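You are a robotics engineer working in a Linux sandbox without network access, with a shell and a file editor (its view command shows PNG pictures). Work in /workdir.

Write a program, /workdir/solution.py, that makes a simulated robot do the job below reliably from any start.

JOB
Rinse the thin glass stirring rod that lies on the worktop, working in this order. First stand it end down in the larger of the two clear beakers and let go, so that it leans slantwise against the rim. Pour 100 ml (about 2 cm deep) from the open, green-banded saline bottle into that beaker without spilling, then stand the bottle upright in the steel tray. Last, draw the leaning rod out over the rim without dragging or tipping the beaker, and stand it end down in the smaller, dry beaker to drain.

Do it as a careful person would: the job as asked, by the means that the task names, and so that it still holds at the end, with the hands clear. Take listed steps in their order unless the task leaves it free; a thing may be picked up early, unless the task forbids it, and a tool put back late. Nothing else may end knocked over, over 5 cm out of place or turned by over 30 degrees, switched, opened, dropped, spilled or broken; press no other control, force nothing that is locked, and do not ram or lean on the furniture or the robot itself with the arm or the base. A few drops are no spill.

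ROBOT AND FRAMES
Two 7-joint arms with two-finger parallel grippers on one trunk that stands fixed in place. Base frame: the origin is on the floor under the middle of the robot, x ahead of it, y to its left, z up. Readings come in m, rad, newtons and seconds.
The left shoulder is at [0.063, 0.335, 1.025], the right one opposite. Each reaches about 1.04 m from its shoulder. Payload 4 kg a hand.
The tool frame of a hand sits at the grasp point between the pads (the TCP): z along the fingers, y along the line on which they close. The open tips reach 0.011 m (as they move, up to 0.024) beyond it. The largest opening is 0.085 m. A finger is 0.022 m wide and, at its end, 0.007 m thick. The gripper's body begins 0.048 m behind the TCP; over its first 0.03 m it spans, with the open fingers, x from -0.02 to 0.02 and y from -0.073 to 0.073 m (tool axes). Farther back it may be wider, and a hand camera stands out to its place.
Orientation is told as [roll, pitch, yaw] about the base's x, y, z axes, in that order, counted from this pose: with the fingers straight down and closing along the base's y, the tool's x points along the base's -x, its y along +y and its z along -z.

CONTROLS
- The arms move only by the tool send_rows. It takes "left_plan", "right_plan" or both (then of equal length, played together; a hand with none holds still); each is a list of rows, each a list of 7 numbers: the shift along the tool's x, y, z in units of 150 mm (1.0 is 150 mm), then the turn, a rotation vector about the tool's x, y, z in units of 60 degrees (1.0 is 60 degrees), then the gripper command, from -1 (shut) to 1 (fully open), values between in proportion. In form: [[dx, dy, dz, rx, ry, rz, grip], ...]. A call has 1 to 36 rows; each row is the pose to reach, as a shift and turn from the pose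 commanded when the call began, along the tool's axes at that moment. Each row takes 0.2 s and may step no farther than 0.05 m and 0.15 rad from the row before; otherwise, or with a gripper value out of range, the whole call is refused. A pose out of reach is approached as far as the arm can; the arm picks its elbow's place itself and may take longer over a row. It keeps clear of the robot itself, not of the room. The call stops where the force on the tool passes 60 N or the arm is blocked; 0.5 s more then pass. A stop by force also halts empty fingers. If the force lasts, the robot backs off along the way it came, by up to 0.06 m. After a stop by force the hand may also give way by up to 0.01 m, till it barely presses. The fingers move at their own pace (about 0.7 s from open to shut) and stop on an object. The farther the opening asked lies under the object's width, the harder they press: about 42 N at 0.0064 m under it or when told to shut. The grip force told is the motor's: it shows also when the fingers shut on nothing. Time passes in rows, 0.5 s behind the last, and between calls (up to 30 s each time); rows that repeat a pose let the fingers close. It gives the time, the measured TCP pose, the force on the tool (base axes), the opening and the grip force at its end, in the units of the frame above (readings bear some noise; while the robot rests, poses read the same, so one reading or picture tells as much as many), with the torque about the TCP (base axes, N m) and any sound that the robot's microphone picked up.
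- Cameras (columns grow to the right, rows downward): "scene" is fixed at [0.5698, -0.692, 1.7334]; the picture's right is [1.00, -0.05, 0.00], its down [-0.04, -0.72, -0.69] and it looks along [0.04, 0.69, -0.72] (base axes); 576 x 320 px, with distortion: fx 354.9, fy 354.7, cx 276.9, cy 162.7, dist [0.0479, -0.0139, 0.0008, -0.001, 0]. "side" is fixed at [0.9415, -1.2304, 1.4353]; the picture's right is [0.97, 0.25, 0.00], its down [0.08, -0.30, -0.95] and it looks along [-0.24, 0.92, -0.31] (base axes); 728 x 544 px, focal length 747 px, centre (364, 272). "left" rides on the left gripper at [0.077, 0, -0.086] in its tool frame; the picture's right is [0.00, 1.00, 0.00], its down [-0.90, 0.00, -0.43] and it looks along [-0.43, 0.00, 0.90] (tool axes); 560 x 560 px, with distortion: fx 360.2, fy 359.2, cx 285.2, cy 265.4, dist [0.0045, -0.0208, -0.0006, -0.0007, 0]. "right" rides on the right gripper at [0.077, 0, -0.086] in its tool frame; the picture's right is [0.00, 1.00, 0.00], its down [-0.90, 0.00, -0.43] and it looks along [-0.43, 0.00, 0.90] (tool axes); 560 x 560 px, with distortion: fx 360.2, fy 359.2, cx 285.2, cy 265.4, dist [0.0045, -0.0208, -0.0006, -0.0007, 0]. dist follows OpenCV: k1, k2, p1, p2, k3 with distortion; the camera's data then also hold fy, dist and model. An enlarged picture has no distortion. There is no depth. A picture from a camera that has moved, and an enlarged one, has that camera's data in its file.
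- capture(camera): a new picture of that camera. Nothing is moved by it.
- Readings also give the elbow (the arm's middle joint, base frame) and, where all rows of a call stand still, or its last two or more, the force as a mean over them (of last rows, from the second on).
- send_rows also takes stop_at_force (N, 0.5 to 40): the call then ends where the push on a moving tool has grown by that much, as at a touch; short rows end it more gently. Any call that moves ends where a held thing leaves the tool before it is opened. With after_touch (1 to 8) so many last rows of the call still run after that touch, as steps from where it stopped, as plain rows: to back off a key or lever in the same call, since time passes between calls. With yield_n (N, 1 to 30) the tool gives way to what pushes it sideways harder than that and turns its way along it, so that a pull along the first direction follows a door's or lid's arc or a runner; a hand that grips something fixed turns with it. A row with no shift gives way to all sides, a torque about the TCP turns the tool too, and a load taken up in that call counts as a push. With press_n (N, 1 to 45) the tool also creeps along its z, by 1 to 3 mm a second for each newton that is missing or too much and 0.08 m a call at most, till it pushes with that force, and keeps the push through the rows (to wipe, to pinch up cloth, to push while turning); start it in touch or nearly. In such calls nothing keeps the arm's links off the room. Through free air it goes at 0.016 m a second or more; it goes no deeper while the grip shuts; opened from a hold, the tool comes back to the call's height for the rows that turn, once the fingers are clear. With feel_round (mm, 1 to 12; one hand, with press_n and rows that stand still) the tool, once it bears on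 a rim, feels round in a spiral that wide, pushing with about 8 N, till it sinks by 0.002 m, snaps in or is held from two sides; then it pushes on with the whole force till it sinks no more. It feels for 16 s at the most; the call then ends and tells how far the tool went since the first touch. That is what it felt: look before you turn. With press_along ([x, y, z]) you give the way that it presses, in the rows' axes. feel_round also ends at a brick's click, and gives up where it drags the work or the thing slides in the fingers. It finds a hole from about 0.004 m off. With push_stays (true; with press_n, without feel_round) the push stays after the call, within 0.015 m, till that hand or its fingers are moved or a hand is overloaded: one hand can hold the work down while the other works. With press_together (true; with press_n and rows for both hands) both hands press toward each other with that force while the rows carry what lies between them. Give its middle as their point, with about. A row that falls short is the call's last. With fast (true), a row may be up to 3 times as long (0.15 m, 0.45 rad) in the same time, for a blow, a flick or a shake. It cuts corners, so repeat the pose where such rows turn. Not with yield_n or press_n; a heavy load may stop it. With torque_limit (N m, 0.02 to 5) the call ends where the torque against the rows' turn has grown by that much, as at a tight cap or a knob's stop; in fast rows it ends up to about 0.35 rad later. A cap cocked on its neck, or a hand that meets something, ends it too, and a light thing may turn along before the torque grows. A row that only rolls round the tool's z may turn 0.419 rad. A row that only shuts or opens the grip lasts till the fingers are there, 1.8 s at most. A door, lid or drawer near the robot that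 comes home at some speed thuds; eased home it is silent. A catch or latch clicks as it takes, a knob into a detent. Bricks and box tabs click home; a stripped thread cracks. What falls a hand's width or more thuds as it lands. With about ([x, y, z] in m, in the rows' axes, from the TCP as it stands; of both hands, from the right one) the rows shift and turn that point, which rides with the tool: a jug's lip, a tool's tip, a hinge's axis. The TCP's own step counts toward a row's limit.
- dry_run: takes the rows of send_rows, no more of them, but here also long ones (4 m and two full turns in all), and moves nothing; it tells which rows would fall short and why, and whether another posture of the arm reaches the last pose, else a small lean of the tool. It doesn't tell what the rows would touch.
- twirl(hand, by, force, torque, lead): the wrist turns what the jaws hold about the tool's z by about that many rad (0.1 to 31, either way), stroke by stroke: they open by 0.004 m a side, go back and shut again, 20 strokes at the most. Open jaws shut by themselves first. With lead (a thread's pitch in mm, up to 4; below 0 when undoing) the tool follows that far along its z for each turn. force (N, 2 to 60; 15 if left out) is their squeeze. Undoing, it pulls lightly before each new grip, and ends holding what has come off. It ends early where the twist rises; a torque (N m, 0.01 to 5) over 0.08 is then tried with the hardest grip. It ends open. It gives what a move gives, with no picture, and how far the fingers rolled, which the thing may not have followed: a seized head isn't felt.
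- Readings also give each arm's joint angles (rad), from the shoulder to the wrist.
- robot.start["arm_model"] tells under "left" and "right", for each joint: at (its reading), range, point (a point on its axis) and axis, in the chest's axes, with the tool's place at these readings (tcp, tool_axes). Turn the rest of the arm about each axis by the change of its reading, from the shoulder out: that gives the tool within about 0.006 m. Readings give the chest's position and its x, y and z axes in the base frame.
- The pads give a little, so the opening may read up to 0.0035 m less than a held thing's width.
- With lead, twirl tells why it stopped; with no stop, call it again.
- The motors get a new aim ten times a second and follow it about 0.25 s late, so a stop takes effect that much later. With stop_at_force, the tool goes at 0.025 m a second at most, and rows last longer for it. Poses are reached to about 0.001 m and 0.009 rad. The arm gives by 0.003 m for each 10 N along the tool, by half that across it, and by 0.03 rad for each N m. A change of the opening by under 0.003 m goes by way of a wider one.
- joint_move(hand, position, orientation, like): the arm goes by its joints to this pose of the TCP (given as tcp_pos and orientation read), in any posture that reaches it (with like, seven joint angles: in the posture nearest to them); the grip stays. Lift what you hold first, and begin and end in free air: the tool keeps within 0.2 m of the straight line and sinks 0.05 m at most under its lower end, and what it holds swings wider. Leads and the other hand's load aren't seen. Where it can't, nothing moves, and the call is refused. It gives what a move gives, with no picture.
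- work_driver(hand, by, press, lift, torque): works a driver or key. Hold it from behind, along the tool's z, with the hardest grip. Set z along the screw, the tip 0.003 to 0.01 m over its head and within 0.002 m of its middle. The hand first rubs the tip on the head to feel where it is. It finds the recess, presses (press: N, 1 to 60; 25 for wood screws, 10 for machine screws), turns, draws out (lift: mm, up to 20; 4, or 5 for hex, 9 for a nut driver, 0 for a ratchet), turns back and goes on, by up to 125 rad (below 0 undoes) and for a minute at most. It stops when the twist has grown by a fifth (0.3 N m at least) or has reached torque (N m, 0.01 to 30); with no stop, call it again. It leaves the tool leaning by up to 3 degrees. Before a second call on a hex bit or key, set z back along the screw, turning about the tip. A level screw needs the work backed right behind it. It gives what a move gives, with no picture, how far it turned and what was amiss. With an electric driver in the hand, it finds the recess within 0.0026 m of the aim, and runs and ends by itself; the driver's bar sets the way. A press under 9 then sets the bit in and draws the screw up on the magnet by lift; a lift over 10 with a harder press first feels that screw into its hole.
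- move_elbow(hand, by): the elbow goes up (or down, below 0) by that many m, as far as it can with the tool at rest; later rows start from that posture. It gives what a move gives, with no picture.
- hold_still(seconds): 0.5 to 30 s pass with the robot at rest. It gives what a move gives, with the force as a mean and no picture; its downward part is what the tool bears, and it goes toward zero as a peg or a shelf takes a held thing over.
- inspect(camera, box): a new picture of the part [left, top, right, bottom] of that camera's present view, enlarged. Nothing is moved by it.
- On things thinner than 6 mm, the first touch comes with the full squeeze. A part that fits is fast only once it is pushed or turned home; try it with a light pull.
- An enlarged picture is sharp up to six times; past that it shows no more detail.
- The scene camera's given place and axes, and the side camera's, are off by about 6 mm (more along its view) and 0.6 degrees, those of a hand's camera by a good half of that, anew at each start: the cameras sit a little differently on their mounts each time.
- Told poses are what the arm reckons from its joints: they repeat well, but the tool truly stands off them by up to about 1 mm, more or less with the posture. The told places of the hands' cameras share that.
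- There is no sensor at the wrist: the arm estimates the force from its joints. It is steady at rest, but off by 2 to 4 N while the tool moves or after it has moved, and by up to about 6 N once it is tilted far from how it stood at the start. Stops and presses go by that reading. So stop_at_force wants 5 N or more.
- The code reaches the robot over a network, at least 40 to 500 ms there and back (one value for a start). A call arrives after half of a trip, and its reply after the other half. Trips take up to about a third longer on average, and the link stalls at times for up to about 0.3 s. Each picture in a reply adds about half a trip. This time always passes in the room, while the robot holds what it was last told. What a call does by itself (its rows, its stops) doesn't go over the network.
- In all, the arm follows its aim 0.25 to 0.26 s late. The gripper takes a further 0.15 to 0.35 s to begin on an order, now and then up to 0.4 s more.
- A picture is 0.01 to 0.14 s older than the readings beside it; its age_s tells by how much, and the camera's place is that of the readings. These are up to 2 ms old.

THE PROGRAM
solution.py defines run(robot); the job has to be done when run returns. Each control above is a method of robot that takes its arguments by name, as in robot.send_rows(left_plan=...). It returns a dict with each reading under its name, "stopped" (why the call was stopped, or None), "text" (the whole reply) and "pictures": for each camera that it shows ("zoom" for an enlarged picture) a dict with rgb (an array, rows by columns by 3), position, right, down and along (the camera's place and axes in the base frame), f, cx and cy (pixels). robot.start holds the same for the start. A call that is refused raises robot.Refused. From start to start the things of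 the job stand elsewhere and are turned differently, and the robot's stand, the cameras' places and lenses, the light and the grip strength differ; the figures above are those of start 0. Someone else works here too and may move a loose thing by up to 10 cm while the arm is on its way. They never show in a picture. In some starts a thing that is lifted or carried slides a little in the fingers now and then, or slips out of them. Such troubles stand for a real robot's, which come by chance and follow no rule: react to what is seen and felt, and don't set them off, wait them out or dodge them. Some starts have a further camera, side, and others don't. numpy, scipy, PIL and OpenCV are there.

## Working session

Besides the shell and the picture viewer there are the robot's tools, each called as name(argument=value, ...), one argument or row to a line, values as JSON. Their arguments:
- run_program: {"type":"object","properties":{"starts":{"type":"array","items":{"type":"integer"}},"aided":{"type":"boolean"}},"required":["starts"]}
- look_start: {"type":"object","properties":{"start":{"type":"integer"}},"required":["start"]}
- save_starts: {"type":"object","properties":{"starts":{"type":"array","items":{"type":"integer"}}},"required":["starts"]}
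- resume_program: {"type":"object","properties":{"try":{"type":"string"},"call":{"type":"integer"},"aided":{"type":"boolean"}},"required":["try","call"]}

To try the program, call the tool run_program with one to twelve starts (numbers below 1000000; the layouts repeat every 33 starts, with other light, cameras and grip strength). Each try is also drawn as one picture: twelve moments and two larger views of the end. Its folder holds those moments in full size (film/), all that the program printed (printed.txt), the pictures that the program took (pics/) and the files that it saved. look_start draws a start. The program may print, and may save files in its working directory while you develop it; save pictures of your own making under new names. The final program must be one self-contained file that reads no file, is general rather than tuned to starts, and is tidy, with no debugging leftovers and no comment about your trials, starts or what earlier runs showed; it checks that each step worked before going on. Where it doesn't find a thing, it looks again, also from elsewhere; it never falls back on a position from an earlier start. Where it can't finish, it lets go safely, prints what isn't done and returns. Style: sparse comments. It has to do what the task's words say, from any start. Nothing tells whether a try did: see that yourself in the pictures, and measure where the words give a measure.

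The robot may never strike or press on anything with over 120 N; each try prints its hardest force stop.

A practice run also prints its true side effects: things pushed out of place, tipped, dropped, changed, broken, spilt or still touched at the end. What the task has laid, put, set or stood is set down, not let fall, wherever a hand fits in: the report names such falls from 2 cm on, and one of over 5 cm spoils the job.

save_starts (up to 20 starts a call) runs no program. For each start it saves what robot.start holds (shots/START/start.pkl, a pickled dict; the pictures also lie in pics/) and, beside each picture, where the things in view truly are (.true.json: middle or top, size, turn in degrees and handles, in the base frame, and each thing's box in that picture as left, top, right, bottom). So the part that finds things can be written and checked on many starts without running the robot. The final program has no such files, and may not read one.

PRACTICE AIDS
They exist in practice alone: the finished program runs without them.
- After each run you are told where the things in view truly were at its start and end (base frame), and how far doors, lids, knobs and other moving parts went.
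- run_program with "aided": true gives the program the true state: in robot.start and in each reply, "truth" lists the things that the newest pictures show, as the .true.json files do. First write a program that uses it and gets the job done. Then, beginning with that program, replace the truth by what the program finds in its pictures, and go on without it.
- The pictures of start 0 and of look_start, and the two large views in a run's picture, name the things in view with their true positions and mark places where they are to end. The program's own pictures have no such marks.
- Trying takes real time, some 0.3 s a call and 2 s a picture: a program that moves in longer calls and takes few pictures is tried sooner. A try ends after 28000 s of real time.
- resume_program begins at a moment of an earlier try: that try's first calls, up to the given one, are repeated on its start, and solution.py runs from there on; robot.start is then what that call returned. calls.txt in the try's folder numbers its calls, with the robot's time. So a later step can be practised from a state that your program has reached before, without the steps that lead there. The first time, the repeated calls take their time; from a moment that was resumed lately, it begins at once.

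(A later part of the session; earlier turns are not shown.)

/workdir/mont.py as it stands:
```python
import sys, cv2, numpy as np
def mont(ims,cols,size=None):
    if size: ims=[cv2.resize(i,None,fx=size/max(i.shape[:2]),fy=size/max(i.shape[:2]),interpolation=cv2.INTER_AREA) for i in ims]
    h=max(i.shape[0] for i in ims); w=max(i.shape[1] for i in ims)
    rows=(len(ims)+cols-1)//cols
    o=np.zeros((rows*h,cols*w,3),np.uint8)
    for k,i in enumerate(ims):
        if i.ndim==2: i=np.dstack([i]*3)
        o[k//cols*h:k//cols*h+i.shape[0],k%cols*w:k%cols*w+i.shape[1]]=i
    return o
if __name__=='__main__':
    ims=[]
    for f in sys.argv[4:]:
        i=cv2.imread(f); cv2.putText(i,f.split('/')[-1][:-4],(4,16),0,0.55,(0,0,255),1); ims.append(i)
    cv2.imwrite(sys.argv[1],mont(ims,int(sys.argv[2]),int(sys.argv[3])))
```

```bash
cd /workdir && cat src/d_plan.py
```

```text
# ---------------------------------------------------------------- planning

Option = namedtuple("Option", "cost path info")
Plan = namedtuple("Plan", "cost path info first last")


def leaning_rod(foot, beaker, azimuth, slack=0.0):
    """Pose of a rod that leans toward the azimuth, `slack` clear of floor, wall and rim."""
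    inner = beaker.radius - BEAKER_WALL - ROD_RADIUS - slack
    low = foot - inner * heading(azimuth) + (BEAKER_FLOOR + ROD_RADIUS + slack) * UP
    along = unit(foot + inner * heading(azimuth) + beaker.height * UP - low)
    return frame(axes_from(along, UP), low - ROD_RADIUS * along)


def rod_ends(rod):
    return apply(rod, np.outer([0, ROD_LENGTH], UP))


def rod_between(foot, top):
    along = unit(top - foot)
    return frame(axes_from(along, np.eye(3)[np.argmin(np.abs(along))]), foot)


def realignment(rod, ends):
    """The least motion that brings the rod to these ends, given in either order."""
    foot, top = rod_ends(rod)
    ends = ends if (ends[1] - ends[0]) @ (top - foot) > 0 else ends[::-1]
    along = unit(ends[1] - ends[0])
    twist = Rotation.align_vectors(along[None], rod[None, :3, 2])[0].as_matrix()
    return frame(twist, ends[1] - twist @ top)


def pouring_bottle(foot, toward, facing, tilt):
    """Bottle pose with the lip just inside the large beaker's rim and the body clear of it."""
    beaker, inset = BEAKERS["large"], 0.024
    sin, cos = np.sin(np.radians(tilt)), np.cos(np.radians(tilt))
    below, out = BOTTLE_HEIGHT - np.array(BOTTLE_PROFILE[0]), np.array(BOTTLE_PROFILE[1]) - NECK_RADIUS
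    sag = np.interp(-inset - 0.006, out * cos - below * sin, out * sin + below * cos)
    lip = foot + (inset - beaker.radius) * heading(toward) + (beaker.height + max(sag, 0) + 0.011) * UP
    tip = turn(np.radians(tilt) * heading(toward + 90))
    base = lip - tip @ (NECK_RADIUS * heading(toward) + BOTTLE_HEIGHT * UP)
    return frame(tip @ turn(np.radians(facing) * UP), base)


class Planner:
    """Ranks ways to do each step with one arm, among the things as last seen."""

    def __init__(self, arm, things, table, eyes, others=()):
        self.arm, self.things, self.table, self.eyes, self.others = arm, things, table, eyes, list(others)

    def obstacles(self, *without):
        things = {k: v for k, v in self.things.items() if k not in without}
        found = [cylinder(things[k], b.radius + 0.003, b.height + 0.001)
                 for k, b in BEAKERS.items() if k in things]
        if "bottle" in things:
            found += [cylinder(things["bottle"], BOTTLE_RADIUS, 0.11),
                      cylinder(things["bottle"], 0.021, BOTTLE_HEIGHT)]
        if "tray" in things:
            found.append(slab(things["tray"], TRAY_HALF, TRAY_HEIGHT))
        if "rod" in things:
            found.append(capsule(*rod_ends(things["rod"]), ROD_RADIUS + 0.003))
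        if "table" not in without:
            found.append(lambda p: p[..., 2] - self.table + 0.01)
        return found + things.get("clutter", []) + self.others

    def sweep_cost(self, paths, balls, *without, **margins):
        return gap_cost(clearance(densify(paths, 0.03, 0.25), balls, self.obstacles(*without)), **margins)

    def blind_cost(self, paths, balls, spot):
        """Cost of hiding the spot from the cameras that watch."""
        hidden = np.clip([-clearance(paths, balls, [capsule(spot, eye, 0.04)]) / 0.03 for eye in self.eyes], 0, 1)
        return 0.4 * hidden.sum(0) + 3 * hidden.min(0)

    def ranked(self, options, *checks):
        """Add reach and the checks to each option's cost; gives those that pass, best first."""
        paths = np.array([o.path for o in options])
        cost = np.array([o.cost for o in options]) + self.arm.reach_cost(paths)
        for check in checks:
            alive = np.flatnonzero(np.isfinite(cost))
            for first in range(0, len(alive), 200):
                part = alive[first:first + 200]
                cost[part] += check(paths[part])
        return [Option(cost[i], paths[i], options[i].info) for i in np.argsort(cost) if np.isfinite(cost[i])]

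    def high(self, pose):
        """The pose at travel height, drawn toward the shoulder where reach demands it."""
        pose = raised_to(pose, self.table + TRAVEL_HEIGHT)
        wrist = self.arm.wrist(pose) - self.arm.shoulder
        room = np.sqrt(max((self.arm.span - 0.06) ** 2 - wrist[2] ** 2, 0.01))
        return shifted(pose, min(room / norm(wrist[:2]) - 1, 0) * wrist * [1, 1, 0])

    def rod_picks(self):
        """Paths are: entry, look, grasp, lifted. Info is the rod in the tool frame."""
        ends = rod_ends(self.things["rod"])
        options = []
        for (foot, top), flip, inset, lean in product((ends, ends[::-1]), (1, -1),
                                                      (ROD_GRIP_INSET, 0.016), (0, 20, 35)):
            along = unit(top - foot)
            square = -axes_from(along, UP)[:, 0]
            sin, cos = np.sin(np.radians(lean)), np.cos(np.radians(lean))
            axes = axes_from(cos * square - sin * along, flip * along)
            depth = TIP_REACH + (0.011 * sin - ROD_RADIUS + 0.0005) / cos
            grasp = backed(frame(axes, top - inset * along), depth)
            look = shifted(grasp, 0.05 * UP)
            held = np.linalg.inv(grasp) @ rod_between(foot, top)
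            options.append(Option(lean / 10 + (inset < ROD_GRIP_INSET) + 0.5 * (flip < 0),
                                  [self.high(look), look, grasp, look], held))
        return self.ranked(
            options,
            lambda p: self.sweep_cost(p[:, :3], hand_balls(0.024), "rod", "table", "tray"),
            lambda p: self.sweep_cost(p[:, 1:3], hand_balls(0.024), "rod", "table", least=0, ample=0.012))

    def rod_draws(self, name):
        rod = self.things["rod"]
        along, top = rod[:3, 2], rod_ends(rod)[1]
        out = self.things[name] + (BEAKERS[name].height + 0.03) * UP - rod[:3, 3]
        options = []
        for slant, spin, flip in product((20, 35, 55, 90), range(0, 360, 20), (1, -1)):
            side = turn(np.radians(spin) * along) @ axes_from(along, UP)[:, 0]
            fingers = np.sin(np.radians(slant)) * side - np.cos(np.radians(slant)) * along
            grasp = backed(frame(axes_from(fingers, flip * along), top - ROD_GRIP_INSET * along), 0.008)
            look, drawn = backed(grasp, 0.065), shifted(grasp, out)
            held = np.linalg.inv(grasp) @ frame(axes_from(along, side), rod[:3, 3])
            options.append(Option(2 * grasp[2, 1] ** 2 + max(0, -grasp[2, 0]),
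                                  [self.high(look), look, grasp, drawn], held))
        return self.ranked(options, lambda p: self.sweep_cost(p, hand_balls(0.035), "rod", name),
                           lambda p: self.sweep_cost(p[:, 1:3], hand_balls(0.035), "rod", ample=0.018))

    def rod_stands(self, name, held, lean_costs):
        """Paths are: hover, release, backed off, high."""
        foot, beaker, to_tool = self.things[name], BEAKERS[name], np.linalg.inv(held)
        options = []
        for azimuth, cost in lean_costs.items():
            rod = leaning_rod(foot, beaker, azimuth, slack=0.005)
            for spin in np.radians(range(0, 360, 15)):
                release = rod @ frame(turn(spin * UP), 0) @ to_tool
                hover = shifted(release, foot + (beaker.height + 0.03) * UP - rod[:3, 3])
                away = backed(release, 0.065)
                if release[2, 2] < 0.1:
                    options.append(Option(cost + max(0, -release[2, 0]),
                                          [hover, release, away, self.high(away)], azimuth))
        return self.ranked(
            options,
            lambda p: self.sweep_cost(p[:, 1:3], hand_balls(0.035), "rod", ample=0.018),
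            lambda p: self.sweep_cost(p, hand_balls(0.035), "rod", name),
            lambda p: self.sweep_cost(p[:, :2], rod_balls(held), "rod", "table", "tray", name))

    def bottle_picks(self):
        """Paths are: entry, look, grasp, lifted. Info is the bottle in the tool frame."""
        foot = self.things["bottle"]
        options = []
        for azimuth, dip in product(range(-100, 101, 10), (8, 18, 28, 38)):
            grasp = frame(aim(azimuth, dip), foot + BOTTLE_GRIP_HEIGHT * UP)
            look = backed(grasp, 0.075)
            held = np.linalg.inv(grasp) @ frame(turn(np.radians(azimuth) * UP), foot)
            options.append(Option(abs(dip - 20) / 30,
                                  [self.high(look), look, grasp, shifted(grasp, 0.03 * UP)], held))
        return self.ranked(options, lambda p: self.sweep_cost(p, hand_balls(FULL_OPENING), "bottle"))

    def pours(self, held):
        """Paths are: upright beside the beaker, then tilted ever more. Info is (toward, facing)."""
        foot, to_tool = self.things["large"], np.linalg.inv(held)
        options = []
        for facing, offset in product(range(-90, 91, 15), (-120, -105, -90, -75, -60, -45, 45, 60, 75, 90, 105, 120)):
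            toward = facing + offset
            ready = frame(turn(np.radians(facing) * UP), foot - 0.11 * heading(toward) + 0.145 * UP)
            tilted = [pouring_bottle(foot, toward, facing, tilt) for tilt in (45, 60, 90)]
            tilted[0] = shifted(tilted[0], 0.02 * UP)
            options.append(Option((abs(abs(offset) - 90) / 35) ** 2, np.array([ready] + tilted) @ to_tool,
                                  (toward, facing)))
        hand, bottle = hand_balls(2 * BOTTLE_RADIUS), bottle_balls(held)
        return self.ranked(options, lambda p: self.sweep_cost(p, bottle, "bottle", "large"),
                           lambda p: self.sweep_cost(p, hand, "bottle"),
                           lambda p: self.blind_cost(p[:, :3], np.r_[hand, bottle], foot + 0.03 * UP))

    def bottle_stands(self, held):
        """Paths are: hover, standing, backed off, high."""
        tray, to_tool = self.things["tray"], np.linalg.inv(held)
        options = []
        for facing, along in product(range(-90, 91, 10), (0, -0.02, 0.02, -0.04, 0.04)):
            spot = tray[:3, 3] + along * tray[:3, 0] + TRAY_FLOOR * UP
            standing = frame(turn(np.radians(facing) * UP), spot) @ to_tool
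            away = backed(standing, 0.075)
            options.append(Option(abs(along) * 15,
                                  [shifted(standing, 0.04 * UP), standing, away, self.high(away)], None))
        return self.ranked(
            options,
            lambda p: self.sweep_cost(p, hand_balls(FULL_OPENING), "bottle", "tray", "table"),
            lambda p: self.sweep_cost(p[:, 1:3], hand_balls(FULL_OPENING), "bottle", least=0, ample=0.01),
            lambda p: self.sweep_cost(p[:, :2], bottle_balls(held), "bottle", "tray", "table"))

    def asides(self, pose):
        """Places toward the arm's own side, out of the cameras' way."""
        places = [self.things["large"][1] + self.arm.side * distance for distance in (0.25, 0.18, 0.1)]
        return [Option(2 * k, [shifted(pose, [-back, y - pose[1, 3], 0])], None)
                for k, y in enumerate(places) for back in (0, 0.08)]

    def carry(self, pose, posture, name, held, options):
        """Best plan that takes the held thing from here into one of the options.

        Its path is the present pose, three way points, then the option's path.
        """
        rod = name == "rod"
        load, hand = (rod_balls(held), hand_balls(0.006)) if rod else (bottle_balls(held), hand_balls(0.06))
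        efforts = [norm(np.array(difference(pose, option.path[0]))) @ [2, 0.5] for option in options]
        options = sorted((o._replace(cost=o.cost + effort) for o, effort in zip(options, efforts)), key=lambda option: option.cost)
        routes = []
        for option, height, back in product(options[:40], (0.045, 0.145, 0.2, 0.26), (0, 0.07, 0.14)):
            turned = pose @ frame(turn(0.5 * rod * difference(pose, option.path[0])[1]), 0)
            leave, arrive = (raised_to(p, p[2, 3] + self.table + height - (p @ held)[2, 3])
                             for p in (turned, option.path[0]))
            retreat = back * unit((self.arm.shoulder - pose[:3, 3]) * [1, 1, 0])
            way = [pose, shifted(pose, retreat), shifted(leave, retreat), arrive]
            routes.append(Option(option.cost + 3 * height + 3 * back, [*way, *option.path], option.info))
        if not routes:
            return None
        tight = min(clearance(pose[None], balls, self.obstacles(name, "table")) for balls in (load, hand))
        least = min(0.008, tight - 0.001)
        routes = self.ranked(routes, lambda p: self.sweep_cost(p[:, :5], load, name, "table", least=least),
                             lambda p: self.sweep_cost(p[:, :5], hand, name, "table", least=least))[:200]
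        if not routes:
            return None
        cost, last = self.arm.rehearse(np.tile(posture, (len(routes), 1)),
                                       np.array([r.path for r in routes]), self.obstacles(name))
        cost += [r.cost for r in routes]
        best = np.argmin(cost)
        return Plan(cost[best], *routes[best][1:], posture, last[best]) if np.isfinite(cost[best]) else None

    def reaches(self, name, options):
        """Plans for the options from a posture of free choice, best first."""
        options = options[:40]
        if not options:
            return []
        paths = np.array([o.path for o in options])
        first = self.arm.postures(paths[:, 0])
        cost, last = self.arm.rehearse(first.reshape(-1, 7), np.repeat(paths, 6, 0), self.obstacles(name))
        cost, last = cost.reshape(-1, 6) + 0.6 * np.abs(first[..., 2]), last.reshape(first.shape)
        plans = []
        for (i, option), wrist in product(enumerate(options), (0, 1)):
            k = wrist + 2 * np.argmin(cost[i, wrist::2])
            if np.isfinite(cost[i, k]):
                plans.append(Plan(option.cost + cost[i, k], *option[1:], first[i, k], last[i, k]))
        return sorted(plans, key=lambda plan: plan.cost)

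    def with_sequel(self, plans, sequel_cost):
        """The pick that is cheapest together with what has to follow it."""
        best = None
        for tried, plan in enumerate(plans[:24]):
            if best and (tried >= 8 or plan.cost + 3 > best.cost):
                break
            cost = plan.cost + sequel_cost(plan)
            if cost < (best.cost if best else np.inf):
                best = plan._replace(cost=cost)
        return best

    def fetch_rod(self, source, target, lean_costs):
        known = {}

        def stands(held):
            key = tuple(np.round(rod_ends(held), 3).ravel())
            if key not in known:
                known[key] = self.rod_stands(target, held, lean_costs)
            return known[key]

        def sequel_cost(plan):
            stand = self.carry(plan.path[-1], plan.last, "rod", plan.info, stands(plan.info))
            return stand.cost if stand else np.inf

        picks = [pick for pick in (self.rod_draws(source) if source else self.rod_picks()) if stands(pick.info)]
        picks.sort(key=lambda pick: pick.cost + stands(pick.info)[0].cost)
        return self.with_sequel(self.reaches("rod", picks), sequel_cost)

    def fetch_bottle(self, to_pour):
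        def sequel_cost(plan):
            steps = [self.bottle_stands] + [self.pours] * to_pour
            sequels = [self.carry(plan.path[-1], plan.last, "bottle", plan.info, s(plan.info)) for s in steps]
            return sum(s.cost if s else np.inf for s in sequels)
        return self.with_sequel(self.reaches("bottle", self.bottle_picks()), sequel_cost)

    def lean_costs(self):
        """How much a rod leaning each way in the large beaker would hinder the later steps."""
        costs = {}
        for azimuth in range(0, 360, 30):
            rod = leaning_rod(self.things["large"], BEAKERS["large"], azimuth)
            later = Planner(self.arm, {**self.things, "rod": rod}, self.table, self.eyes)
            picks = later.bottle_picks()
            steps = [picks, later.rod_draws("large")]
            steps += [step(picks[0].info) if picks else [] for step in (later.pours, later.bottle_stands)]
            costs[azimuth] = sum(options[0].cost if options else 15 for options in steps)
        return {azimuth: cost - min(costs.values()) for azimuth, cost in costs.items()}
```

```bash
cd /workdir && cat src/e_bench.py src/f_job.py src/x_dbg.py
```

```text
# ---------------------------------------------------------------- keeping track of the worktop

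AREA_MIDDLE, AREA_REACH = np.array([0.76, 0.0]), np.array([0.32, 0.52])
STATIONS = [((0.54, 0.0, 1.38), 35), ((0.58, 0.36, 1.32), -35), ((0.42, 0.2, 1.33), 0)]
PERCH = (0.44, 0.44, 1.5), 0


def around(points, margins):
    return (np.reshape(points, (-1, 1, 3)) + combinations(*[(-1, 1)] * 3) * margins).reshape(-1, 3)


def place_of(thing):
    return thing[:3, 3] if thing.ndim == 2 else thing


def consensus(sightings):
    weights = [(s.score * unit(s.view.pose[:3, 3] - s.place)[2]) ** 4 for s in sightings]
    return np.average([s.place for s in sightings], 0, weights), np.average([s.yaw for s in sightings], 0, weights)


class Bench:
    """Where the things are. One arm works while the other watches from a perch."""

    def __init__(self, robot):
        readings = dict(robot.start)
        self.worker, self.watcher = Arm(robot, "right", readings), Arm(robot, "left", readings)
        self.tweaks = {camera: np.zeros(6) for camera in ("left", "right", "scene")}
        self.lenses = {camera: View(camera, readings["pictures"][camera], self.tweaks) for camera in self.tweaks}
        self.mounts = {arm.name: np.linalg.inv(arm.pose) @ self.lenses[arm.name].told
                       for arm in (self.worker, self.watcher)}
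        self.things, self.table, self.fixed_cameras, self.surveys = {}, None, [], 0

    def take(self, camera, points=None):
        """A new picture, enlarged on the points if there are any."""
        if points is not None:
            lens = self.lenses[camera]
            poses = {arm.name: arm.pose @ self.mounts[arm.name] for arm in (self.worker, self.watcher)}
            pixels = np.clip(lens.project(points, poses.get(camera)), 0, lens.size).astype(int)
            extent = np.ptp(pixels, axis=0)
            if extent.min() > 30 and (extent / lens.size).max() < 0.85:
                box = np.r_[pixels.min(0), pixels.max(0)].tolist()
                reply = self.worker.call("inspect", camera=camera, box=box)
                return View(camera, reply["pictures"]["zoom"], self.tweaks)
        return View(camera, self.worker.call("capture", camera=camera)["pictures"][camera], self.tweaks)

    def station_pose(self, arm, station, target=None):
        place, roll = np.multiply(station[0], [1, arm.side, 1]), np.radians(station[1]) * arm.side
        along = unit((np.array([0.72, 0.06 * arm.side, 0.85]) if target is None else target) - place)
        camera = frame(axes_from(along, np.cross(along, UP)) @ turn(roll * UP), place)
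        return camera @ np.linalg.inv(self.mounts[arm.name])

    def perch(self, arm):
        pose = self.station_pose(arm, PERCH)
        if norm(difference(arm.pose, pose)[0]) > 0.01:
            arm.swing(pose)

    def survey(self):
        """Look from several stations, calibrate the cameras and find everything."""
        views, attempt = [], self.surveys
        self.surveys += 1
        if attempt:
            self.perch(self.worker)
        for arm in (self.watcher, self.worker):
            target = np.array([0.75, 0.2 * arm.side * (-1) ** attempt, 0.85]) if attempt else None
            for station in STATIONS:
                arm.swing(self.station_pose(arm, station, target))
                views.append(self.take(arm.name))
            if arm is self.watcher:
                self.perch(arm)
                views.append(self.take(arm.name))
        middle = np.r_[AREA_MIDDLE, worktop_height(views, AREA_MIDDLE, AREA_REACH)]

        def search(name, slack):
            sightings = [s for s in sight(views, OUTLINES[name], middle, AREA_REACH, slack) if s.score > 0.45]
            if len(sightings) < 3:
                raise Trouble(f"the {TITLES[name]} was not found")
            return sightings

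        marks = {name: search(name, 0.012) for name in (*BEAKERS, "bottle", "rod")}
        self.add_scene_marks(marks)
        feet = calibrate(marks, self.tweaks)
        self.table = middle[2] = feet.pop("rod")[2]
        self.things.update(feet)
        self.record("tray", search("tray", 0.004))
        farthest = max(place_of(self.things[name])[0] for name in (*feet, "tray"))
        self.things["clutter"] = find_pumps(views, middle, AREA_REACH)
        self.things["clutter"].append(lambda p: max(farthest + 0.08, 0.97) - p[..., 0])
        if not self.spot_rod(views, ["worktop"]):
            raise Trouble("the rod was not found")

    def add_scene_marks(self, marks):
        """Add what the scene camera sees; it is trusted later only if it can be calibrated."""
        feet = {name: consensus(sightings)[0] for name, sightings in marks.items()}
        for names, margin in ((list(BEAKERS), 0.07), (["bottle"], 0.08), (["rod"], 0.12)):
            tops = np.array([feet[name] + OUTLINES[name].height * UP for name in names])
            view = self.take("scene", around(tops, [margin, margin, 0.02]))
            for name in names:
                marks[name] += [s for s in sight([view], OUTLINES[name], feet[name], 0.03, 0.002) if s.score > 0.4]
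        count = sum(sightings[-1].view.camera == "scene" for sightings in marks.values())
        self.fixed_cameras = ["scene"] if count >= 2 else []

    def record(self, name, sightings):
        place, yaw = consensus(sightings)
        self.things[name] = frame(turn(np.radians(yaw) * UP), place) if name == "tray" else place

    def refresh(self, views, names):
        """Follow whatever has been moved; gives the names of the things seen."""
        seen = set()
        for name in names:
            old = place_of(self.things[name])
            leeway, faint = (0.012, 0.4) if name == "tray" else (0.003, 0.3)
            here, best = ([s for s in sight(views, OUTLINES[name], old, reach, 0.003) if s.score > faint]
                          for reach in (0.002, 0.13))
            support, rival = (sum(s.score ** 2 for s in sightings) for sightings in (here, best))
            if rival > 0.35 and rival > 1.3 * support:
                here = best
            if here:
                seen.add(name)
                if here is best or norm(consensus(here)[0] - old) > leeway:
                    self.record(name, here)
        return seen

    def looks(self, points):
        """Pictures of the points, again and again, with the watcher at ever other stations."""
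        try:
            for station in [None] + STATIONS[::-1]:
                if station:
                    pose = self.station_pose(self.watcher, station, points.mean(0))
                    way = densify([self.watcher.pose, pose], 0.03, 0.25)
                    if clearance(way, hand_balls(FULL_OPENING), self.worker.as_obstacles()) < 0.06:
                        continue
                    self.watcher.swing(pose)
                yield [self.take(self.worker.name)] + [self.take(camera, points)
                                                       for camera in [self.watcher.name] + self.fixed_cameras]
        finally:
            self.perch(self.watcher)

    def look(self, points, check, failure):
        """Look until the check makes something of the pictures; gives what it found."""
        with closing(self.looks(points)) as looks:
            for views in looks:
                found = check(views)
                if found is not None and found is not False:
                    return found
        raise Trouble(failure)

    def spot_rod(self, views, places):
        """Find the rod in one of the places (worktop or a beaker's name); gives that place."""
        fits = []
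        for place in places:
            if place in BEAKERS:
                rod, scores = fit_rod(views, leaning_candidates(self.things[place], BEAKERS[place]))
            else:
                sightings = sight(views, OUTLINES["rod"], np.r_[AREA_MIDDLE, self.table], AREA_REACH, 0.004)
                rod, scores = fit_rod(views, *lying_candidates(max(sightings, key=lambda s: s.score)))
                ends = rod_ends(rod)
                if ends[:, 2].max() < self.table + 0.01:
                    rod = rod_between(*np.c_[ends[:, :2], [self.table + ROD_RADIUS] * 2])
            fits.append(((scores - 0.1).clip(0).sum() + 0.1, place, rod))
        score, place, rod = max(fits, key=lambda fit: fit[0])
        if score < ROD_SEEN + 0.06:
            return None
        self.things["rod"] = rod
        return place

    def volume(self, views):
        """Millilitres in the large beaker, from the liquid's surface and the rim in the same views."""
        depths = np.arange(0, 0.055, 0.0002)
        rims = sight(views, OUTLINES["large"], self.things["large"], 0.002, 0.003)
        scores = [liquid_scores(s.view, s.place, depths) for s in rims if s.score > 0.35]
        sharp = [s for s in scores if s.max() > 0.25 and np.ptp(depths[s > 0.8 * s.max()]) < 0.012]
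        return depths[np.argmax(sum(sharp))] * np.pi * BORE_RADIUS ** 2 * 1e6 if sharp else None


# ---------------------------------------------------------------- the job

def kept_ml(tilt):
    """What the bottle can hold at this tilt."""
    z = np.arange(0.002, BOTTLE_HEIGHT, 0.0005)
    radius = np.interp(z, *BOTTLE_PROFILE) - 0.001
    u = np.clip((radius[-1] - (BOTTLE_HEIGHT - z) / np.tan(np.radians(tilt))) / radius, -1, 1)
    return (radius ** 2 * (np.arccos(u) - u * np.sqrt(1 - u ** 2))).sum() * 0.0005 * 1e6


def tilt_keeping(ml):
    tilts = np.arange(92, 60, -1.0)
    return np.interp(ml, [kept_ml(tilt) for tilt in tilts], tilts)


class Job(Bench):
    def __init__(self, robot):
        super().__init__(robot)
        self.load = self.held = self.way_back = None
        self.rod_place = "worktop"
        self.poured, self.steepest = 0.0, None

    def planner(self, arm=None):
        arm = arm or self.worker
        other = self.watcher if arm is self.worker else self.worker
        eyes = [np.multiply(PERCH[0], [1, other.side, 1])] + [self.lenses[c].pose[:3, 3] for c in self.fixed_cameras]
        return Planner(arm, self.things, self.table, eyes, other.as_obstacles() if arm is self.worker else [])

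    def check_scene(self, needed):
        """Bring all places up to date; the needed thing has to be seen."""
        def check(views):
            seen = self.refresh(views, [name for name in TITLES if name not in ("rod", self.load)])
            if self.load != "rod" and (needed == "rod" or self.rod_place in BEAKERS):
                place = self.spot_rod(views, [self.rod_place] if self.rod_place else ["worktop", *BEAKERS])
                if place:
                    self.rod_place = place
                    seen.add("rod")
            return needed in seen

        if needed != "rod":
            points = around(place_of(self.things[needed]) + 0.09 * UP, [0.14, 0.14, 0.09])
        elif self.rod_place:
            points = around(rod_ends(self.things["rod"]), [0.11, 0.11, 0.02])
        else:
            points = around(np.r_[AREA_MIDDLE, self.table], [*AREA_REACH, 0.1])
        self.look(points, check, f"the {TITLES[needed]} was not seen")

    def largest_change(self, before):
        def marks(name, thing):
            return np.sort(rod_ends(thing), 0) if name == "rod" else place_of(thing)
        return max(norm(marks(name, before[name]) - marks(name, self.things[name])).max() for name in TITLES)

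    def choose_arm(self, make_plan):
        """Where the worker has no good plan and the watcher has a better one, they swap."""
        plan = make_plan(self.planner())
        if plan is None or plan.cost > 9:
            other = make_plan(self.planner(self.watcher))
            if other and (plan is None or other.cost + 2 < plan.cost):
                self.perch(self.worker)
                self.worker, self.watcher, plan = self.watcher, self.worker, other
        return plan

    def approach(self, name, opening, make_plan):
        """Bring the open hand before the thing, planning anew if things are moved meanwhile."""
        for _ in range(4):
            plan = self.choose_arm(make_plan)
            if plan is None:
                raise Trouble(f"there is no clear way to the {TITLES[name]}")
            arm, before = self.worker, dict(self.things)
            entry, look = plan.path[:2]
            arm.swing(entry, plan.first)
            arm.opening = opening
            for pose in (entry, look):
                arm.move(pose)
                self.check_scene(name)
                if self.largest_change(before) > 0.015:
                    arm.move(entry)
                    break
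            else:
                return plan
        raise Trouble(f"the {TITLES[name]} does not stay in place")

    def gripping(self):
        width = 2 * (ROD_RADIUS if self.load == "rod" else BOTTLE_RADIUS)
        return 0.92 * width - 0.0025 < self.worker.width < width + 0.004

    def check_grip(self):
        if not self.gripping():
            raise Trouble(f"the {TITLES[self.load]} is not in the hand")

    def take_up(self, name, pose, plan):
        """Grip the thing that is at this pose and lift it as planned."""
        arm = self.worker
        entry, look, grasp, lifted = arm.pose @ np.linalg.inv(plan.path[2]) @ plan.path
        self.load, self.held = name, np.linalg.inv(grasp) @ pose
        self.way_back = Option(0, np.array([lifted, grasp, look, entry]), arm.opening)
        arm.grip(0 if name == "rod" else 2 * BOTTLE_RADIUS - 0.012)
        self.check_grip()
        arm.move(lifted, step=0.012)
        self.check_grip()

    def fetch_rod(self, target, lean_costs):
        source = self.rod_place if self.rod_place in BEAKERS else None
        plan = self.approach("rod", 0.035 if source else 0.024, lambda p: p.fetch_rod(source, target, lean_costs))
        arm = self.worker
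        grasp = realignment(plan.path[2] @ plan.info, rod_ends(self.things["rod"])) @ plan.path[2]
        if source:
            arm.move(backed(grasp, 0.05), grasp, step=0.012)
        else:
            arm.move(shifted(grasp, 0.03 * UP), shifted(grasp, 0.006 * UP), step=0.015)
            if arm.lower_to_touch(0.012):
                arm.move(shifted(arm.pose, 0.0015 * UP))
        self.take_up("rod", grasp @ plan.info, plan)

    def fetch_bottle(self, to_pour):
        plan = self.approach("bottle", FULL_OPENING, lambda p: p.fetch_bottle(to_pour))
        offset = self.things["bottle"] - (plan.path[2] @ plan.info)[:3, 3]
        look, grasp = (shifted(pose, offset) for pose in plan.path[1:3])
        self.worker.move(look, grasp, step=0.015)
        self.take_up("bottle", grasp @ plan.info, plan)
        self.check_load()

    def check_load(self):
        """See how the held thing now sits in the fingers."""
        self.check_grip()
        tool = self.worker.pose
        if self.load == "rod":
            held = self.look(around(rod_ends(tool @ self.held), 0.05),
                             lambda views: fit_held_rod(views, tool, self.held), "the rod was not seen in the hand")
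        else:
            held = fit_held_bottle(self.take(self.worker.name), tool, self.held)
            if held is None:
                raise Trouble("the bottle was not seen in the hand")
        self.held = held

    def carry(self, make_options):
        arm, planner = self.worker, self.planner()
        plan = planner.carry(arm.pose, arm.joints, self.load, self.held, make_options(planner))
        if plan is None:
            raise Trouble(f"there is no clear way for the {TITLES[self.load]}")
        arm.move(*plan.path[1:5])
        return plan.path[4:], plan.info

    def carry_to(self, target, make_options):
        """Carry the load to the start of the best option; gives its path, corrected by a last look."""
        self.check_scene(target)
        for _ in range(4):
            before, held = dict(self.things), self.held
            path, info = self.carry(make_options)
            self.check_load()
            self.check_scene(target)
            slip = held @ np.linalg.inv(self.held)
            if max(self.largest_change(before), norm(slip[:3, 3]), 0.1 * norm(turn_vector(slip[:3, :3]))) < 0.012:
                path = frame(np.eye(3), place_of(self.things[target]) - place_of(before[target])) @ path @ slip
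                self.worker.move(path[0], step=0.015)
                return path, info
        raise Trouble(f"the {TITLES[target]} does not stay in place")

    def let_go(self, opening, away):
        self.worker.grip(opening)
        self.load = None
        self.worker.move(away, step=0.015)

    def stand_rod(self, name, lean_costs):
        if self.load != "rod":
            if self.rod_place == name:
                return
            self.fetch_rod(name, lean_costs)
        (_, release, away, high), _ = self.carry_to(name, lambda p: p.rod_stands(name, self.held, lean_costs))
        self.worker.move(release, step=0.012)
        self.rod_place, self.things["rod"] = name, release @ self.held
        self.let_go(0.035, away)
        self.check_scene("rod")
        self.worker.move(high)

    def lean_rod(self):
        self.stand_rod("large", self.planner().lean_costs())

    def drain_rod(self):
        self.stand_rod("small", {azimuth: 1.5 * max(heading(azimuth)[0], 0) for azimuth in range(0, 360, 20)})

    def enough_poured(self):
        """Read the level, but not through the bottle, whose own liquid would mislead."""
        foot = self.things["large"]

        def check(views):
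            if self.load:
                tool, bottle = self.worker.pose[None], bottle_balls(self.held)
                views = [v for v in views if clearance(tool, bottle, [capsule(foot + 0.02 * UP, v.pose[:3, 3], 0.01)]) > 0]
            return self.volume(views) if views else None

        self.poured = self.look(around(foot + 0.06 * UP, [0.045, 0.045, 0.06]), check, "the level was not seen")
        print(f"In the beaker: {self.poured:.0f} ml")
        return self.poured > 0.94 * DOSE_ML

    def pour(self):
        """Pour short of the dose even for a full bottle, then top up by the level seen."""
        if self.steepest and self.enough_poured():
            return
        if self.load != "bottle":
            self.fetch_bottle(to_pour=True)
        arm = self.worker
        (ready, half, poised, _), direction = self.carry_to("large", lambda p: p.pours(self.held))

        def tilted(tilt):
            return pouring_bottle(self.things["large"], *direction, tilt) @ np.linalg.inv(self.held)

        arm.move(half, poised, angle=0.06)
        try:
            for _ in range(4):
                self.check_load()
                self.steepest = tilt_keeping(kept_ml(self.steepest) + self.poured - DOSE_ML if self.steepest
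                                             else BOTTLE_ML - 0.9 * DOSE_ML)
                arm.move(*map(tilted, np.linspace(60, self.steepest, 4)), step=0.005, angle=0.012)
                arm.wait(5)
                arm.move(tilted(60), angle=0.05)
                arm.wait(3)
                if self.enough_poured():
                    return
            raise Trouble("the bottle gives too little")
        finally:
            if self.gripping():
                arm.move(tilted(60), half, ready)

    def in_tray(self):
        local = apply(np.linalg.inv(self.things["tray"]), self.things["bottle"][None])[0]
        return (np.abs(local[:2]) < TRAY_HALF - BOTTLE_RADIUS).all()

    def park_bottle(self):
        if self.load != "bottle":
            if self.in_tray():
                return
            self.fetch_bottle(to_pour=False)
        arm = self.worker
        (hover, standing, away, high), _ = self.carry_to("tray", lambda p: p.bottle_stands(self.held))
        arm.move(shifted(standing, 0.022 * UP), step=0.01)
        if not arm.lower_to_touch(0.035) or arm.pose[2, 3] > standing[2, 3] + 0.009:
            arm.move(hover, step=0.01)
            raise Trouble("the bottle did not meet the tray's floor")
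        self.things["bottle"] = np.r_[(arm.pose @ self.held)[:2, 3], self.table + TRAY_FLOOR]
        self.let_go(FULL_OPENING, away)
        self.check_scene("bottle")
        arm.move(high)
        if not self.in_tray():
            raise Trouble("the bottle stands beside the tray")

    def withdraw(self):
        arm = self.worker
        self.load = None
        arm.grip(min(arm.opening + 0.037, FULL_OPENING))
        if arm.pose[2, 3] < self.table + TRAVEL_HEIGHT - 0.01:
            away = backed(arm.pose, 0.06)
            arm.move(away, self.planner().high(away))

    def recover(self):
        """After a mishap, clear the view and find again what may have been dropped."""
        arm, lost = self.worker, self.load or "rod"
        arm.wait(1)
        if self.load and self.gripping():
            self.carry(lambda p: p.asides(arm.pose))
            return
        if lost == "bottle":
            self.things["bottle"] = np.r_[arm.pose[:2, 3], self.table]
        else:
            self.rod_place = None
        self.withdraw()
        self.check_scene(lost)

    def put_back(self):
        """Give up: set whatever is held down where it came from, or else straight below."""
        arm = self.worker
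        if self.load and self.gripping():
            with suppress(Trouble):
                (_, grasp, look, entry), opening = self.carry(lambda _: [self.way_back])
                arm.move(shifted(grasp, 0.01 * UP), step=0.012)
            arm.lower_to_touch(arm.pose[2, 3] - self.table)
        self.withdraw()


def run(robot):
    job = Job(robot)
    steps = {"find the things": job.survey,
             "lean the rod in the large beaker": job.lean_rod,
             "pour the saline": job.pour,
             "stand the bottle in the tray": job.park_bottle,
             "stand the rod in the small beaker": job.drain_rod}
    for done, (title, step) in enumerate(steps.items()):
        for attempt in range(5):
            try:
                if attempt and done:
                    job.recover()
                step()
                break
            except Trouble as trouble:
                print(f"Could not {title}: {trouble}")
        else:
            if done:
                with suppress(Trouble):
                    job.put_back()
            print("Not done: " + "; ".join(list(steps)[done:]))
            return
    print("Done")


import pickle, sys, time, traceback
np.set_printoptions(precision=3, suppress=True, linewidth=200)
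_run = run
_out = []
def _p(*a): _out.append(' '.join(str(x) for x in a))
def _ctx():
    f = sys._getframe(); n = []
    while f: n.append(f.f_code.co_name); f = f.f_back
    keep = ('survey','lean_rod','drain_rod','pour','park_bottle','recover','approach','carry_to','check_load','take_up','let_go','give_up','put_down')
    return '.'.join(x for x in n[::-1] if x in keep)
def _wrap(owner, name, show):
    f = owner[name] if isinstance(owner, dict) else getattr(owner, name)
    def g(*a, **k):
        t = time.process_time(); r = f(*a, **k)
        try: s = show(r, *a)
        except Exception as e: s = repr(e)
        if s: _p('     ', name, s, '%.1fs' % (time.process_time() - t))
        return r
    owner.__setitem__(name, g) if isinstance(owner, dict) else setattr(owner, name, g)
class _Robot:
    def __init__(s, r): s.r, s.start, s.Refused, s.log, s.T, s.n, s.rd = r, r.start, r.Refused, [], {}, 0, dict(r.start)
    def __getattr__(s, name):
        def call(**k):
            s.n += 1
            try: r = getattr(s.r, name)(**k)
            except s.r.Refused as e: _p(s.n, name, 'REFUSED', e); raise
            s.rd.update(r); truth = r.pop('truth', None)
            if name in ('capture', 'inspect'):
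                c = list(r['pictures'].values())[0]
                _p(s.n, 'pic', len(s.log), k['camera'], int(c['f']), _ctx())
                s.log.append((_ctx(), k['camera'], c, truth, {a.name: a.pose for a in (_J[0].worker, _J[0].watcher)}, {n: v for n, v in _J[0].things.items() if n != 'clutter'}, dict(_J[0].tweaks), _J[0].held))
            else:
                h = k.get('hand') or ('left' if 'left_plan' in k else 'right' if 'right_plan' in k else _J[0].worker.name)
                _p(s.n, 't%.0f' % r['clock'], name, h, _ctx(), r[h + '_tcp_pos'], 'w', r[h + '_grip_width'], 'F', r[h + '_force'], r['stopped'] or '', [v for q, v in r.items() if 'sound' in q or 'hear' in q] or '')
            _J[0].worker.readings.update(r)
            for t in [t for t in truth or [] if 'centre' in t and 'door' not in t['name']]:
                if t['name'] not in s.T and not any(w in t['name'] for w in ('rod','beaker','saline','tray')): s.T[t['name']] = t
                o = s.T.get(t['name']); g = lambda t: np.array(t.get('centre') or t['top'])
                if o is None or norm(g(o) - g(t)) > .0015 or o.get('tilt') != t.get('tilt'):
                    _p('   TRUTH', t['name'], g(t), 'yaw', t.get('yaw'), 'tilt', t.get('tilt'), t.get('foot_top_z'), 'in tool', apply(np.linalg.inv(_J[0].worker.pose), g(t)[None])[0]); s.T[t['name']] = t
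            return r
        return call
_J = []
def run(robot):
    G = globals(); _wrap(Job, '__init__', lambda r, s, *a: _J.append(s))
    _wrap(G, 'sight', lambda r, v, o, f, reach, sl: '%s %s %s %s' % ([n for n in OUTLINES if OUTLINES[n] is o][0], np.max(reach), np.round([s.score for s in r], 2), max(r, key=lambda s: s.score)[2:]))
    _wrap(G, 'fit_rod', lambda r, *a: '%s mid %s dir %s' % (r[1], rod_ends(r[0]).mean(0), r[0][:3, 2]))
    _wrap(G, 'fit_held_rod', lambda r, v, t, h: '%s -> %s' % (rod_ends(h).ravel(), r is not None and (rod_ends(r).ravel(), rod_ends(r).mean(0))))
    _wrap(G, 'fit_held_bottle', lambda r, v, t, h: 'None' if r is None else 'mid %s diff %s' % (apply(r, .0715 * UP[None])[0], np.ravel(difference(h, r))))
    _wrap(G, 'liquid_scores', lambda r, v, f, d: '%s %.2f at %.4f w %.4f' % (v.camera, r.max(), d[r.argmax()], np.ptp(d[r >= min(.8 * r.max(), r.max())])))
    _wrap(Bench, 'record', lambda r, s, n, *a: 'MOVED %s %s' % (n, place_of(s.things[n])))
    _wrap(Bench, 'survey', lambda r, s, *a: str({n: place_of(v) for n, v in s.things.items() if n != 'clutter'}) + str(len(s.things['clutter'])))
    _wrap(Planner, 'lean_costs', lambda r, *a: str(np.round(list(r.values()), 1)))
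    for n in ('fetch_rod', 'fetch_bottle'): _wrap(Planner, n, lambda r, s, *a: s.arm.name + (' None' if r is None else ' %.1f z %s' % (r.cost, r.path[2][:3, 2])))
    _wrap(Planner, 'carry', lambda r, s, *a: 'carry_to' in _ctx() and ('None %d' % len(a[-1]) if r is None else '%.1f %s z %s' % (r.cost, r.info, r.path[5][:3, 2])))
    import builtins; G['print'] = lambda *a: (_p('PRINT', *a), builtins.print(*a))
    R = _Robot(robot)
    try: _run(R)
    except Exception: print(traceback.format_exc())
    try:
        if 'side' in robot.start['pictures']:
            J = _J[0]; J.tweaks['side'] = np.zeros(6); J.lenses['side'] = View('side', robot.start['pictures']['side'], J.tweaks); J.take('side', around(J.things['large'] + .05 * UP, [.05, .05, .07]))
    except Exception: print(traceback.format_exc())
    pickle.dump(R.log, open('log.pkl', 'wb')); open('trace.txt', 'w').write('\n'.join(_out) + '\n')
```

```bash
cd /workdir && ls runs | tail -14; cat tr.sh lib.py show.py; for d in runs/010_*; do echo == $d; grep -E "MOVED|PRINT" $d/trace.txt | cut -c1-140; done
```

```text
009_start66
009_start67
009_start68
009_start69
010_start66
010_start70
010_start71
010_start72
010_start73
010_start74
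010_start75
010_start76
010_start77
010_start78
#!/bin/sh
grep -v -e ' sight ' -e ' pic ' -e 'TRUTH spare.*None None' -e 'joint_move left.*1.39' -e ' survey \[' $1/trace.txt | sed 's/send_rows //; s/TRUTH //; s/glass stirring //; s/; the commanded.*//; s/array//g; s/  */ /g' | cut -c1-${2:-170}
import sys,pickle,json,glob,time,os
exec(''.join(open(f).read() for f in sorted(glob.glob('/workdir/src/[a-d]_*.py'))))
from mont import mont
np.set_printoptions(precision=2,suppress=True,linewidth=200)
def zt(): return {k:np.zeros(6) for k in ('left','right','scene')}
def truth_things(L):
    T={t['name']:t for t in L}; o={}
    for k,n in (('large','waste beaker'),('small','lab beaker')):
        o[k]=np.r_[T[n]['centre'][:2],.87]+.002*heading(T[n]['yaw'])
    o['bottle']=np.r_[T['saline bottle']['centre'][:2],.87]
    t=T['spare steel tray']; o['tray']=frame(turn(np.radians(t['yaw'])*UP),np.r_[t['top'][:2],.87])
    c=np.array(T['glass stirring rod']['centre']); o['rod']=rod_between(c-.1*Y,c+.1*Y)
    return o
def surveys():
    for d in sorted(glob.glob('/workdir/runs/00[567]_*')):
        log=pickle.load(open(d+'/log.pkl','rb'))
        yield d.split('start')[1],log,truth_things(sum((e[3] for e in log),[]))
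def draw(V,pic,curves,label=''):
    im=pic['rgb'][:,:,::-1].copy()
    for c in curves:
        for u in V.project(np.array(c)): cv2.circle(im,tuple(int(round((a-.5)*16)) for a in u),20,(0,0,255),-1,cv2.LINE_AA,4)
    cv2.putText(im,label,(4,20),0,.7,(255,0,0),2); return im
import sys,pickle,cv2,re
from mont import mont
log=pickle.load(open(sys.argv[1]+'/log.pkl','rb')); ims=[]
for k in eval(sys.argv[2]):
    tag,cam,c=log[k][:3]
    i=c['rgb'][:,:,::-1].copy(); cv2.putText(i,f'{k} {cam} {tag}',(4,20),0,.6,(0,0,255),2); ims.append(i)
cv2.imwrite('v/'+(sys.argv[5] if len(sys.argv)>5 else 'a')+'.png',mont(ims,int(sys.argv[3]),int(sys.argv[4])))
== runs/010_start66
      record MOVED tray [ 0.896 -0.223  0.869] 0.0s
PRINT In the beaker: 47 ml
PRINT In the beaker: 99 ml
      record MOVED tray [ 1.015 -0.219  0.869] 0.0s
PRINT Could not stand the bottle in the tray: there is no clear way for the bottle
PRINT Could not stand the bottle in the tray: there is no clear way for the bottle
PRINT Could not stand the bottle in the tray: there is no clear way for the bottle
PRINT Could not stand the bottle in the tray: there is no clear way for the bottle
PRINT Could not stand the bottle in the tray: there is no clear way for the bottle
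PRINT Not done: stand the bottle in the tray; stand the rod in the small beaker
== runs/010_start70
      record MOVED tray [ 0.789 -0.36   0.869] 0.0s
PRINT In the beaker: 45 ml
PRINT In the beaker: 96 ml
      record MOVED small [0.852 0.162 0.869] 0.0s
      record MOVED small [0.851 0.159 0.869] 0.0s
PRINT Done
== runs/010_start71
      record MOVED tray [ 0.752 -0.297  0.872] 0.0s
      record MOVED bottle [0.616 0.309 0.872] 0.0s
      record MOVED bottle [0.618 0.313 0.872] 0.0s
      record MOVED small [0.836 0.102 0.872] 0.0s
      record MOVED small [0.839 0.105 0.872] 0.0s
PRINT In the beaker: 32 ml
PRINT In the beaker: 113 ml
      record MOVED bottle [ 0.756 -0.298  0.875] 0.0s
PRINT Done
== runs/010_start72
      record MOVED tray [ 0.731 -0.223  0.869] 0.0s
      record MOVED tray [ 0.736 -0.239  0.869] 0.0s
      record MOVED tray [ 0.734 -0.222  0.869] 0.0s
      record MOVED tray [ 0.736 -0.239  0.869] 0.0s
      record MOVED tray [ 0.734 -0.222  0.869] 0.0s
PRINT Could not lean the rod in the large beaker: the rod does not stay in place
      record MOVED tray [ 0.736 -0.239  0.869] 0.0s
      record MOVED tray [ 0.734 -0.222  0.869] 0.0s
PRINT In the beaker: 38 ml
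PRINT In the beaker: 103 ml
      record MOVED small [0.842 0.165 0.869] 0.0s
      record MOVED tray [ 0.736 -0.224  0.869] 0.0s
      record MOVED small [0.839 0.164 0.869] 0.0s
      record MOVED bottle [ 0.737 -0.221  0.872] 0.0s
PRINT Done
== runs/010_start73
      record MOVED tray [ 0.847 -0.223  0.87 ] 0.0s
      record MOVED tray [ 0.829 -0.205  0.87 ] 0.0s
      record MOVED tray [ 0.848 -0.223  0.87 ] 0.0s
PRINT In the beaker: 31 ml
PRINT In the beaker: 107 ml
PRINT Done
== runs/010_start74
      record MOVED tray [ 0.845 -0.171  0.871] 0.0s
      record MOVED tray [ 0.849 -0.165  0.871] 0.0s
PRINT In the beaker: 40 ml
PRINT In the beaker: 92 ml
PRINT In the beaker: 110 ml
      record MOVED tray [ 0.847 -0.186  0.871] 0.0s
      record MOVED small [0.814 0.084 0.871] 0.0s
      record MOVED bottle [ 0.851 -0.19   0.874] 0.0s
      record MOVED tray [ 0.846 -0.173  0.871] 0.0s
      record MOVED small [0.817 0.086 0.871] 0.0s
      record MOVED bottle [ 0.852 -0.194  0.874] 0.0s
PRINT Done
== runs/010_start75
      record MOVED tray [ 0.852 -0.305  0.87 ] 0.0s
      record MOVED tray [ 0.836 -0.28   0.87 ] 0.0s
PRINT In the beaker: 39 ml
PRINT In the beaker: 104 ml
      record MOVED tray [ 0.853 -0.307  0.87 ] 0.0s
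      record MOVED small [0.876 0.081 0.87 ] 0.0s
      record MOVED small [0.873 0.083 0.87 ] 0.0s
PRINT Done
== runs/010_start76
      record MOVED tray [ 0.78  -0.147  0.87 ] 0.0s
PRINT In the beaker: 35 ml
PRINT In the beaker: 107 ml
PRINT Done
== runs/010_start77
      record MOVED tray [ 0.876 -0.194  0.869] 0.0s
PRINT In the beaker: 54 ml
PRINT In the beaker: 89 ml
PRINT In the beaker: 100 ml
      record MOVED bottle [ 0.873 -0.193  0.872] 0.0s
PRINT Done
== runs/010_start78
      record MOVED tray [ 0.801 -0.157  0.869] 0.0s
PRINT In the beaker: 44 ml
PRINT In the beaker: 101 ml
      record MOVED bottle [ 0.799 -0.16   0.872] 0.0s
PRINT Done
```

```bash
cd /workdir && cat tplan.py; cat sub.py
```

```text
import sys,pickle,json,glob,time
exec(''.join(open(f'src/{n}.py').read() for n in ('a_base','b_arm','d_plan')))
np.set_printoptions(precision=2,suppress=True,linewidth=200)
def truth_things(L):
    T={t['name']:t for t in L}; o={}
    for k,n in (('large','waste beaker'),('small','lab beaker')):
        o[k]=np.r_[T[n]['centre'][:2],.87]+.002*heading(T[n]['yaw'])
    o['bottle']=np.r_[T['saline bottle']['centre'][:2],.87]
    t=T['spare steel tray']; o['tray']=frame(turn(np.radians(t['yaw'])*UP),np.r_[t['top'][:2],.87])
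    c=np.array(T['glass stirring rod']['centre']); o['rod']=rod_between(c-.1*Y,c+.1*Y)
    b=np.r_[c[:2],.87]-[.7,-.18,0]
    o['clutter']=[cylinder(b+[.85,.26,0],.05,.17),cylinder(b+[.85,.26,0],.02,.23),capsule(b+[.85,.26,.205],b+[.77,.26,.205],.02),cylinder(b+[1.04,-.06,0],.06,.12),cylinder(b+[1.07,.14,0],.035,.25),cylinder(b+[1.05,-.22,0],.04,.08),lambda p:b[0]+1.13-p[...,0]]
    return o
def azel(P): return round(float(np.degrees(np.arctan2(P[1,2],P[0,2])))),round(float(np.degrees(np.arcsin(-np.clip(P[2,2],-1,1)))))
if __name__=='__main__':
  for s in map(int,sys.argv[1:]):
    st=pickle.load(open(f'shots/{s}/start.pkl','rb'))
    th=truth_things(sum((json.load(open(f))['things'] for f in glob.glob(f'shots/{s}/pics/*.true.json')),[]))
    arm=Arm(None,'right',st); P=Planner(arm,th,.87); t=time.time()
    lc=P.lean_costs(); t1=time.time()-t
    a=P.fetch_rod(None,'large',lc)
    b=P.carry(a.path[-1],a.last,'rod',a.info,P.rod_stands('large',a.info,lc))
    print(s,'lean',np.array(list(lc.values())),'%.1fs'%t1); print('  rod %.1f'%a.cost,a.path[2][:2,3],azel(a.path[2]),'lean',b.info,'%.1f'%b.cost,azel(b.path[5]),a.first,b.last,'%.1fs'%(time.time()-t)); t=time.time()
    th['rod']=leaning_rod(th['large'],BEAKERS['large'],b.info)
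    a=P.fetch_bottle(True)
    if a:
        b=P.carry(a.path[-1],a.last,'bottle',a.info,P.pours(a.info)); c=P.carry(a.path[-1],a.last,'bottle',a.info,P.bottle_stands(a.info))
        print('  bot %.1f'%a.cost,azel(a.path[2]),'pour',b.info,'%.1f %.1f'%(b.cost,c.cost),azel(c.path[5]),a.first,b.last,'%.1fs'%(time.time()-t)); t=time.time()
        th['bottle']=(c.path[5]@a.info)[:3,3]
    else: print('  NO BOTTLE')
    lc=dict.fromkeys(range(0,360,20),0)
    a=P.fetch_rod('large','small',lc)
    if a:
        b=P.carry(a.path[-1],a.last,'rod',a.info,P.rod_stands('small',a.info,lc))
        print('  draw %.1f'%a.cost,azel(a.path[2]),'yz %.2f'%a.path[2][2,1],a.info[:3,2],'lean',b.info,'%.1f'%b.cost,azel(b.path[5]),a.first,b.last,'%.1fs'%(time.time()-t),flush=True)
    else: print('  NO DRAW')
def sub(f,*pairs):
    s=open(f).read()
    for a,b in zip(pairs[::2],pairs[1::2]):
        assert a in s,(f,a); s=s.replace(a,b)
    open(f,'w').write(s)
def between(f,a,b,new):
    s=open(f).read(); i=s.index(a); j=s.index(b,i) if b else len(s)
    open(f,'w').write(s[:i]+new+s[j:])
```

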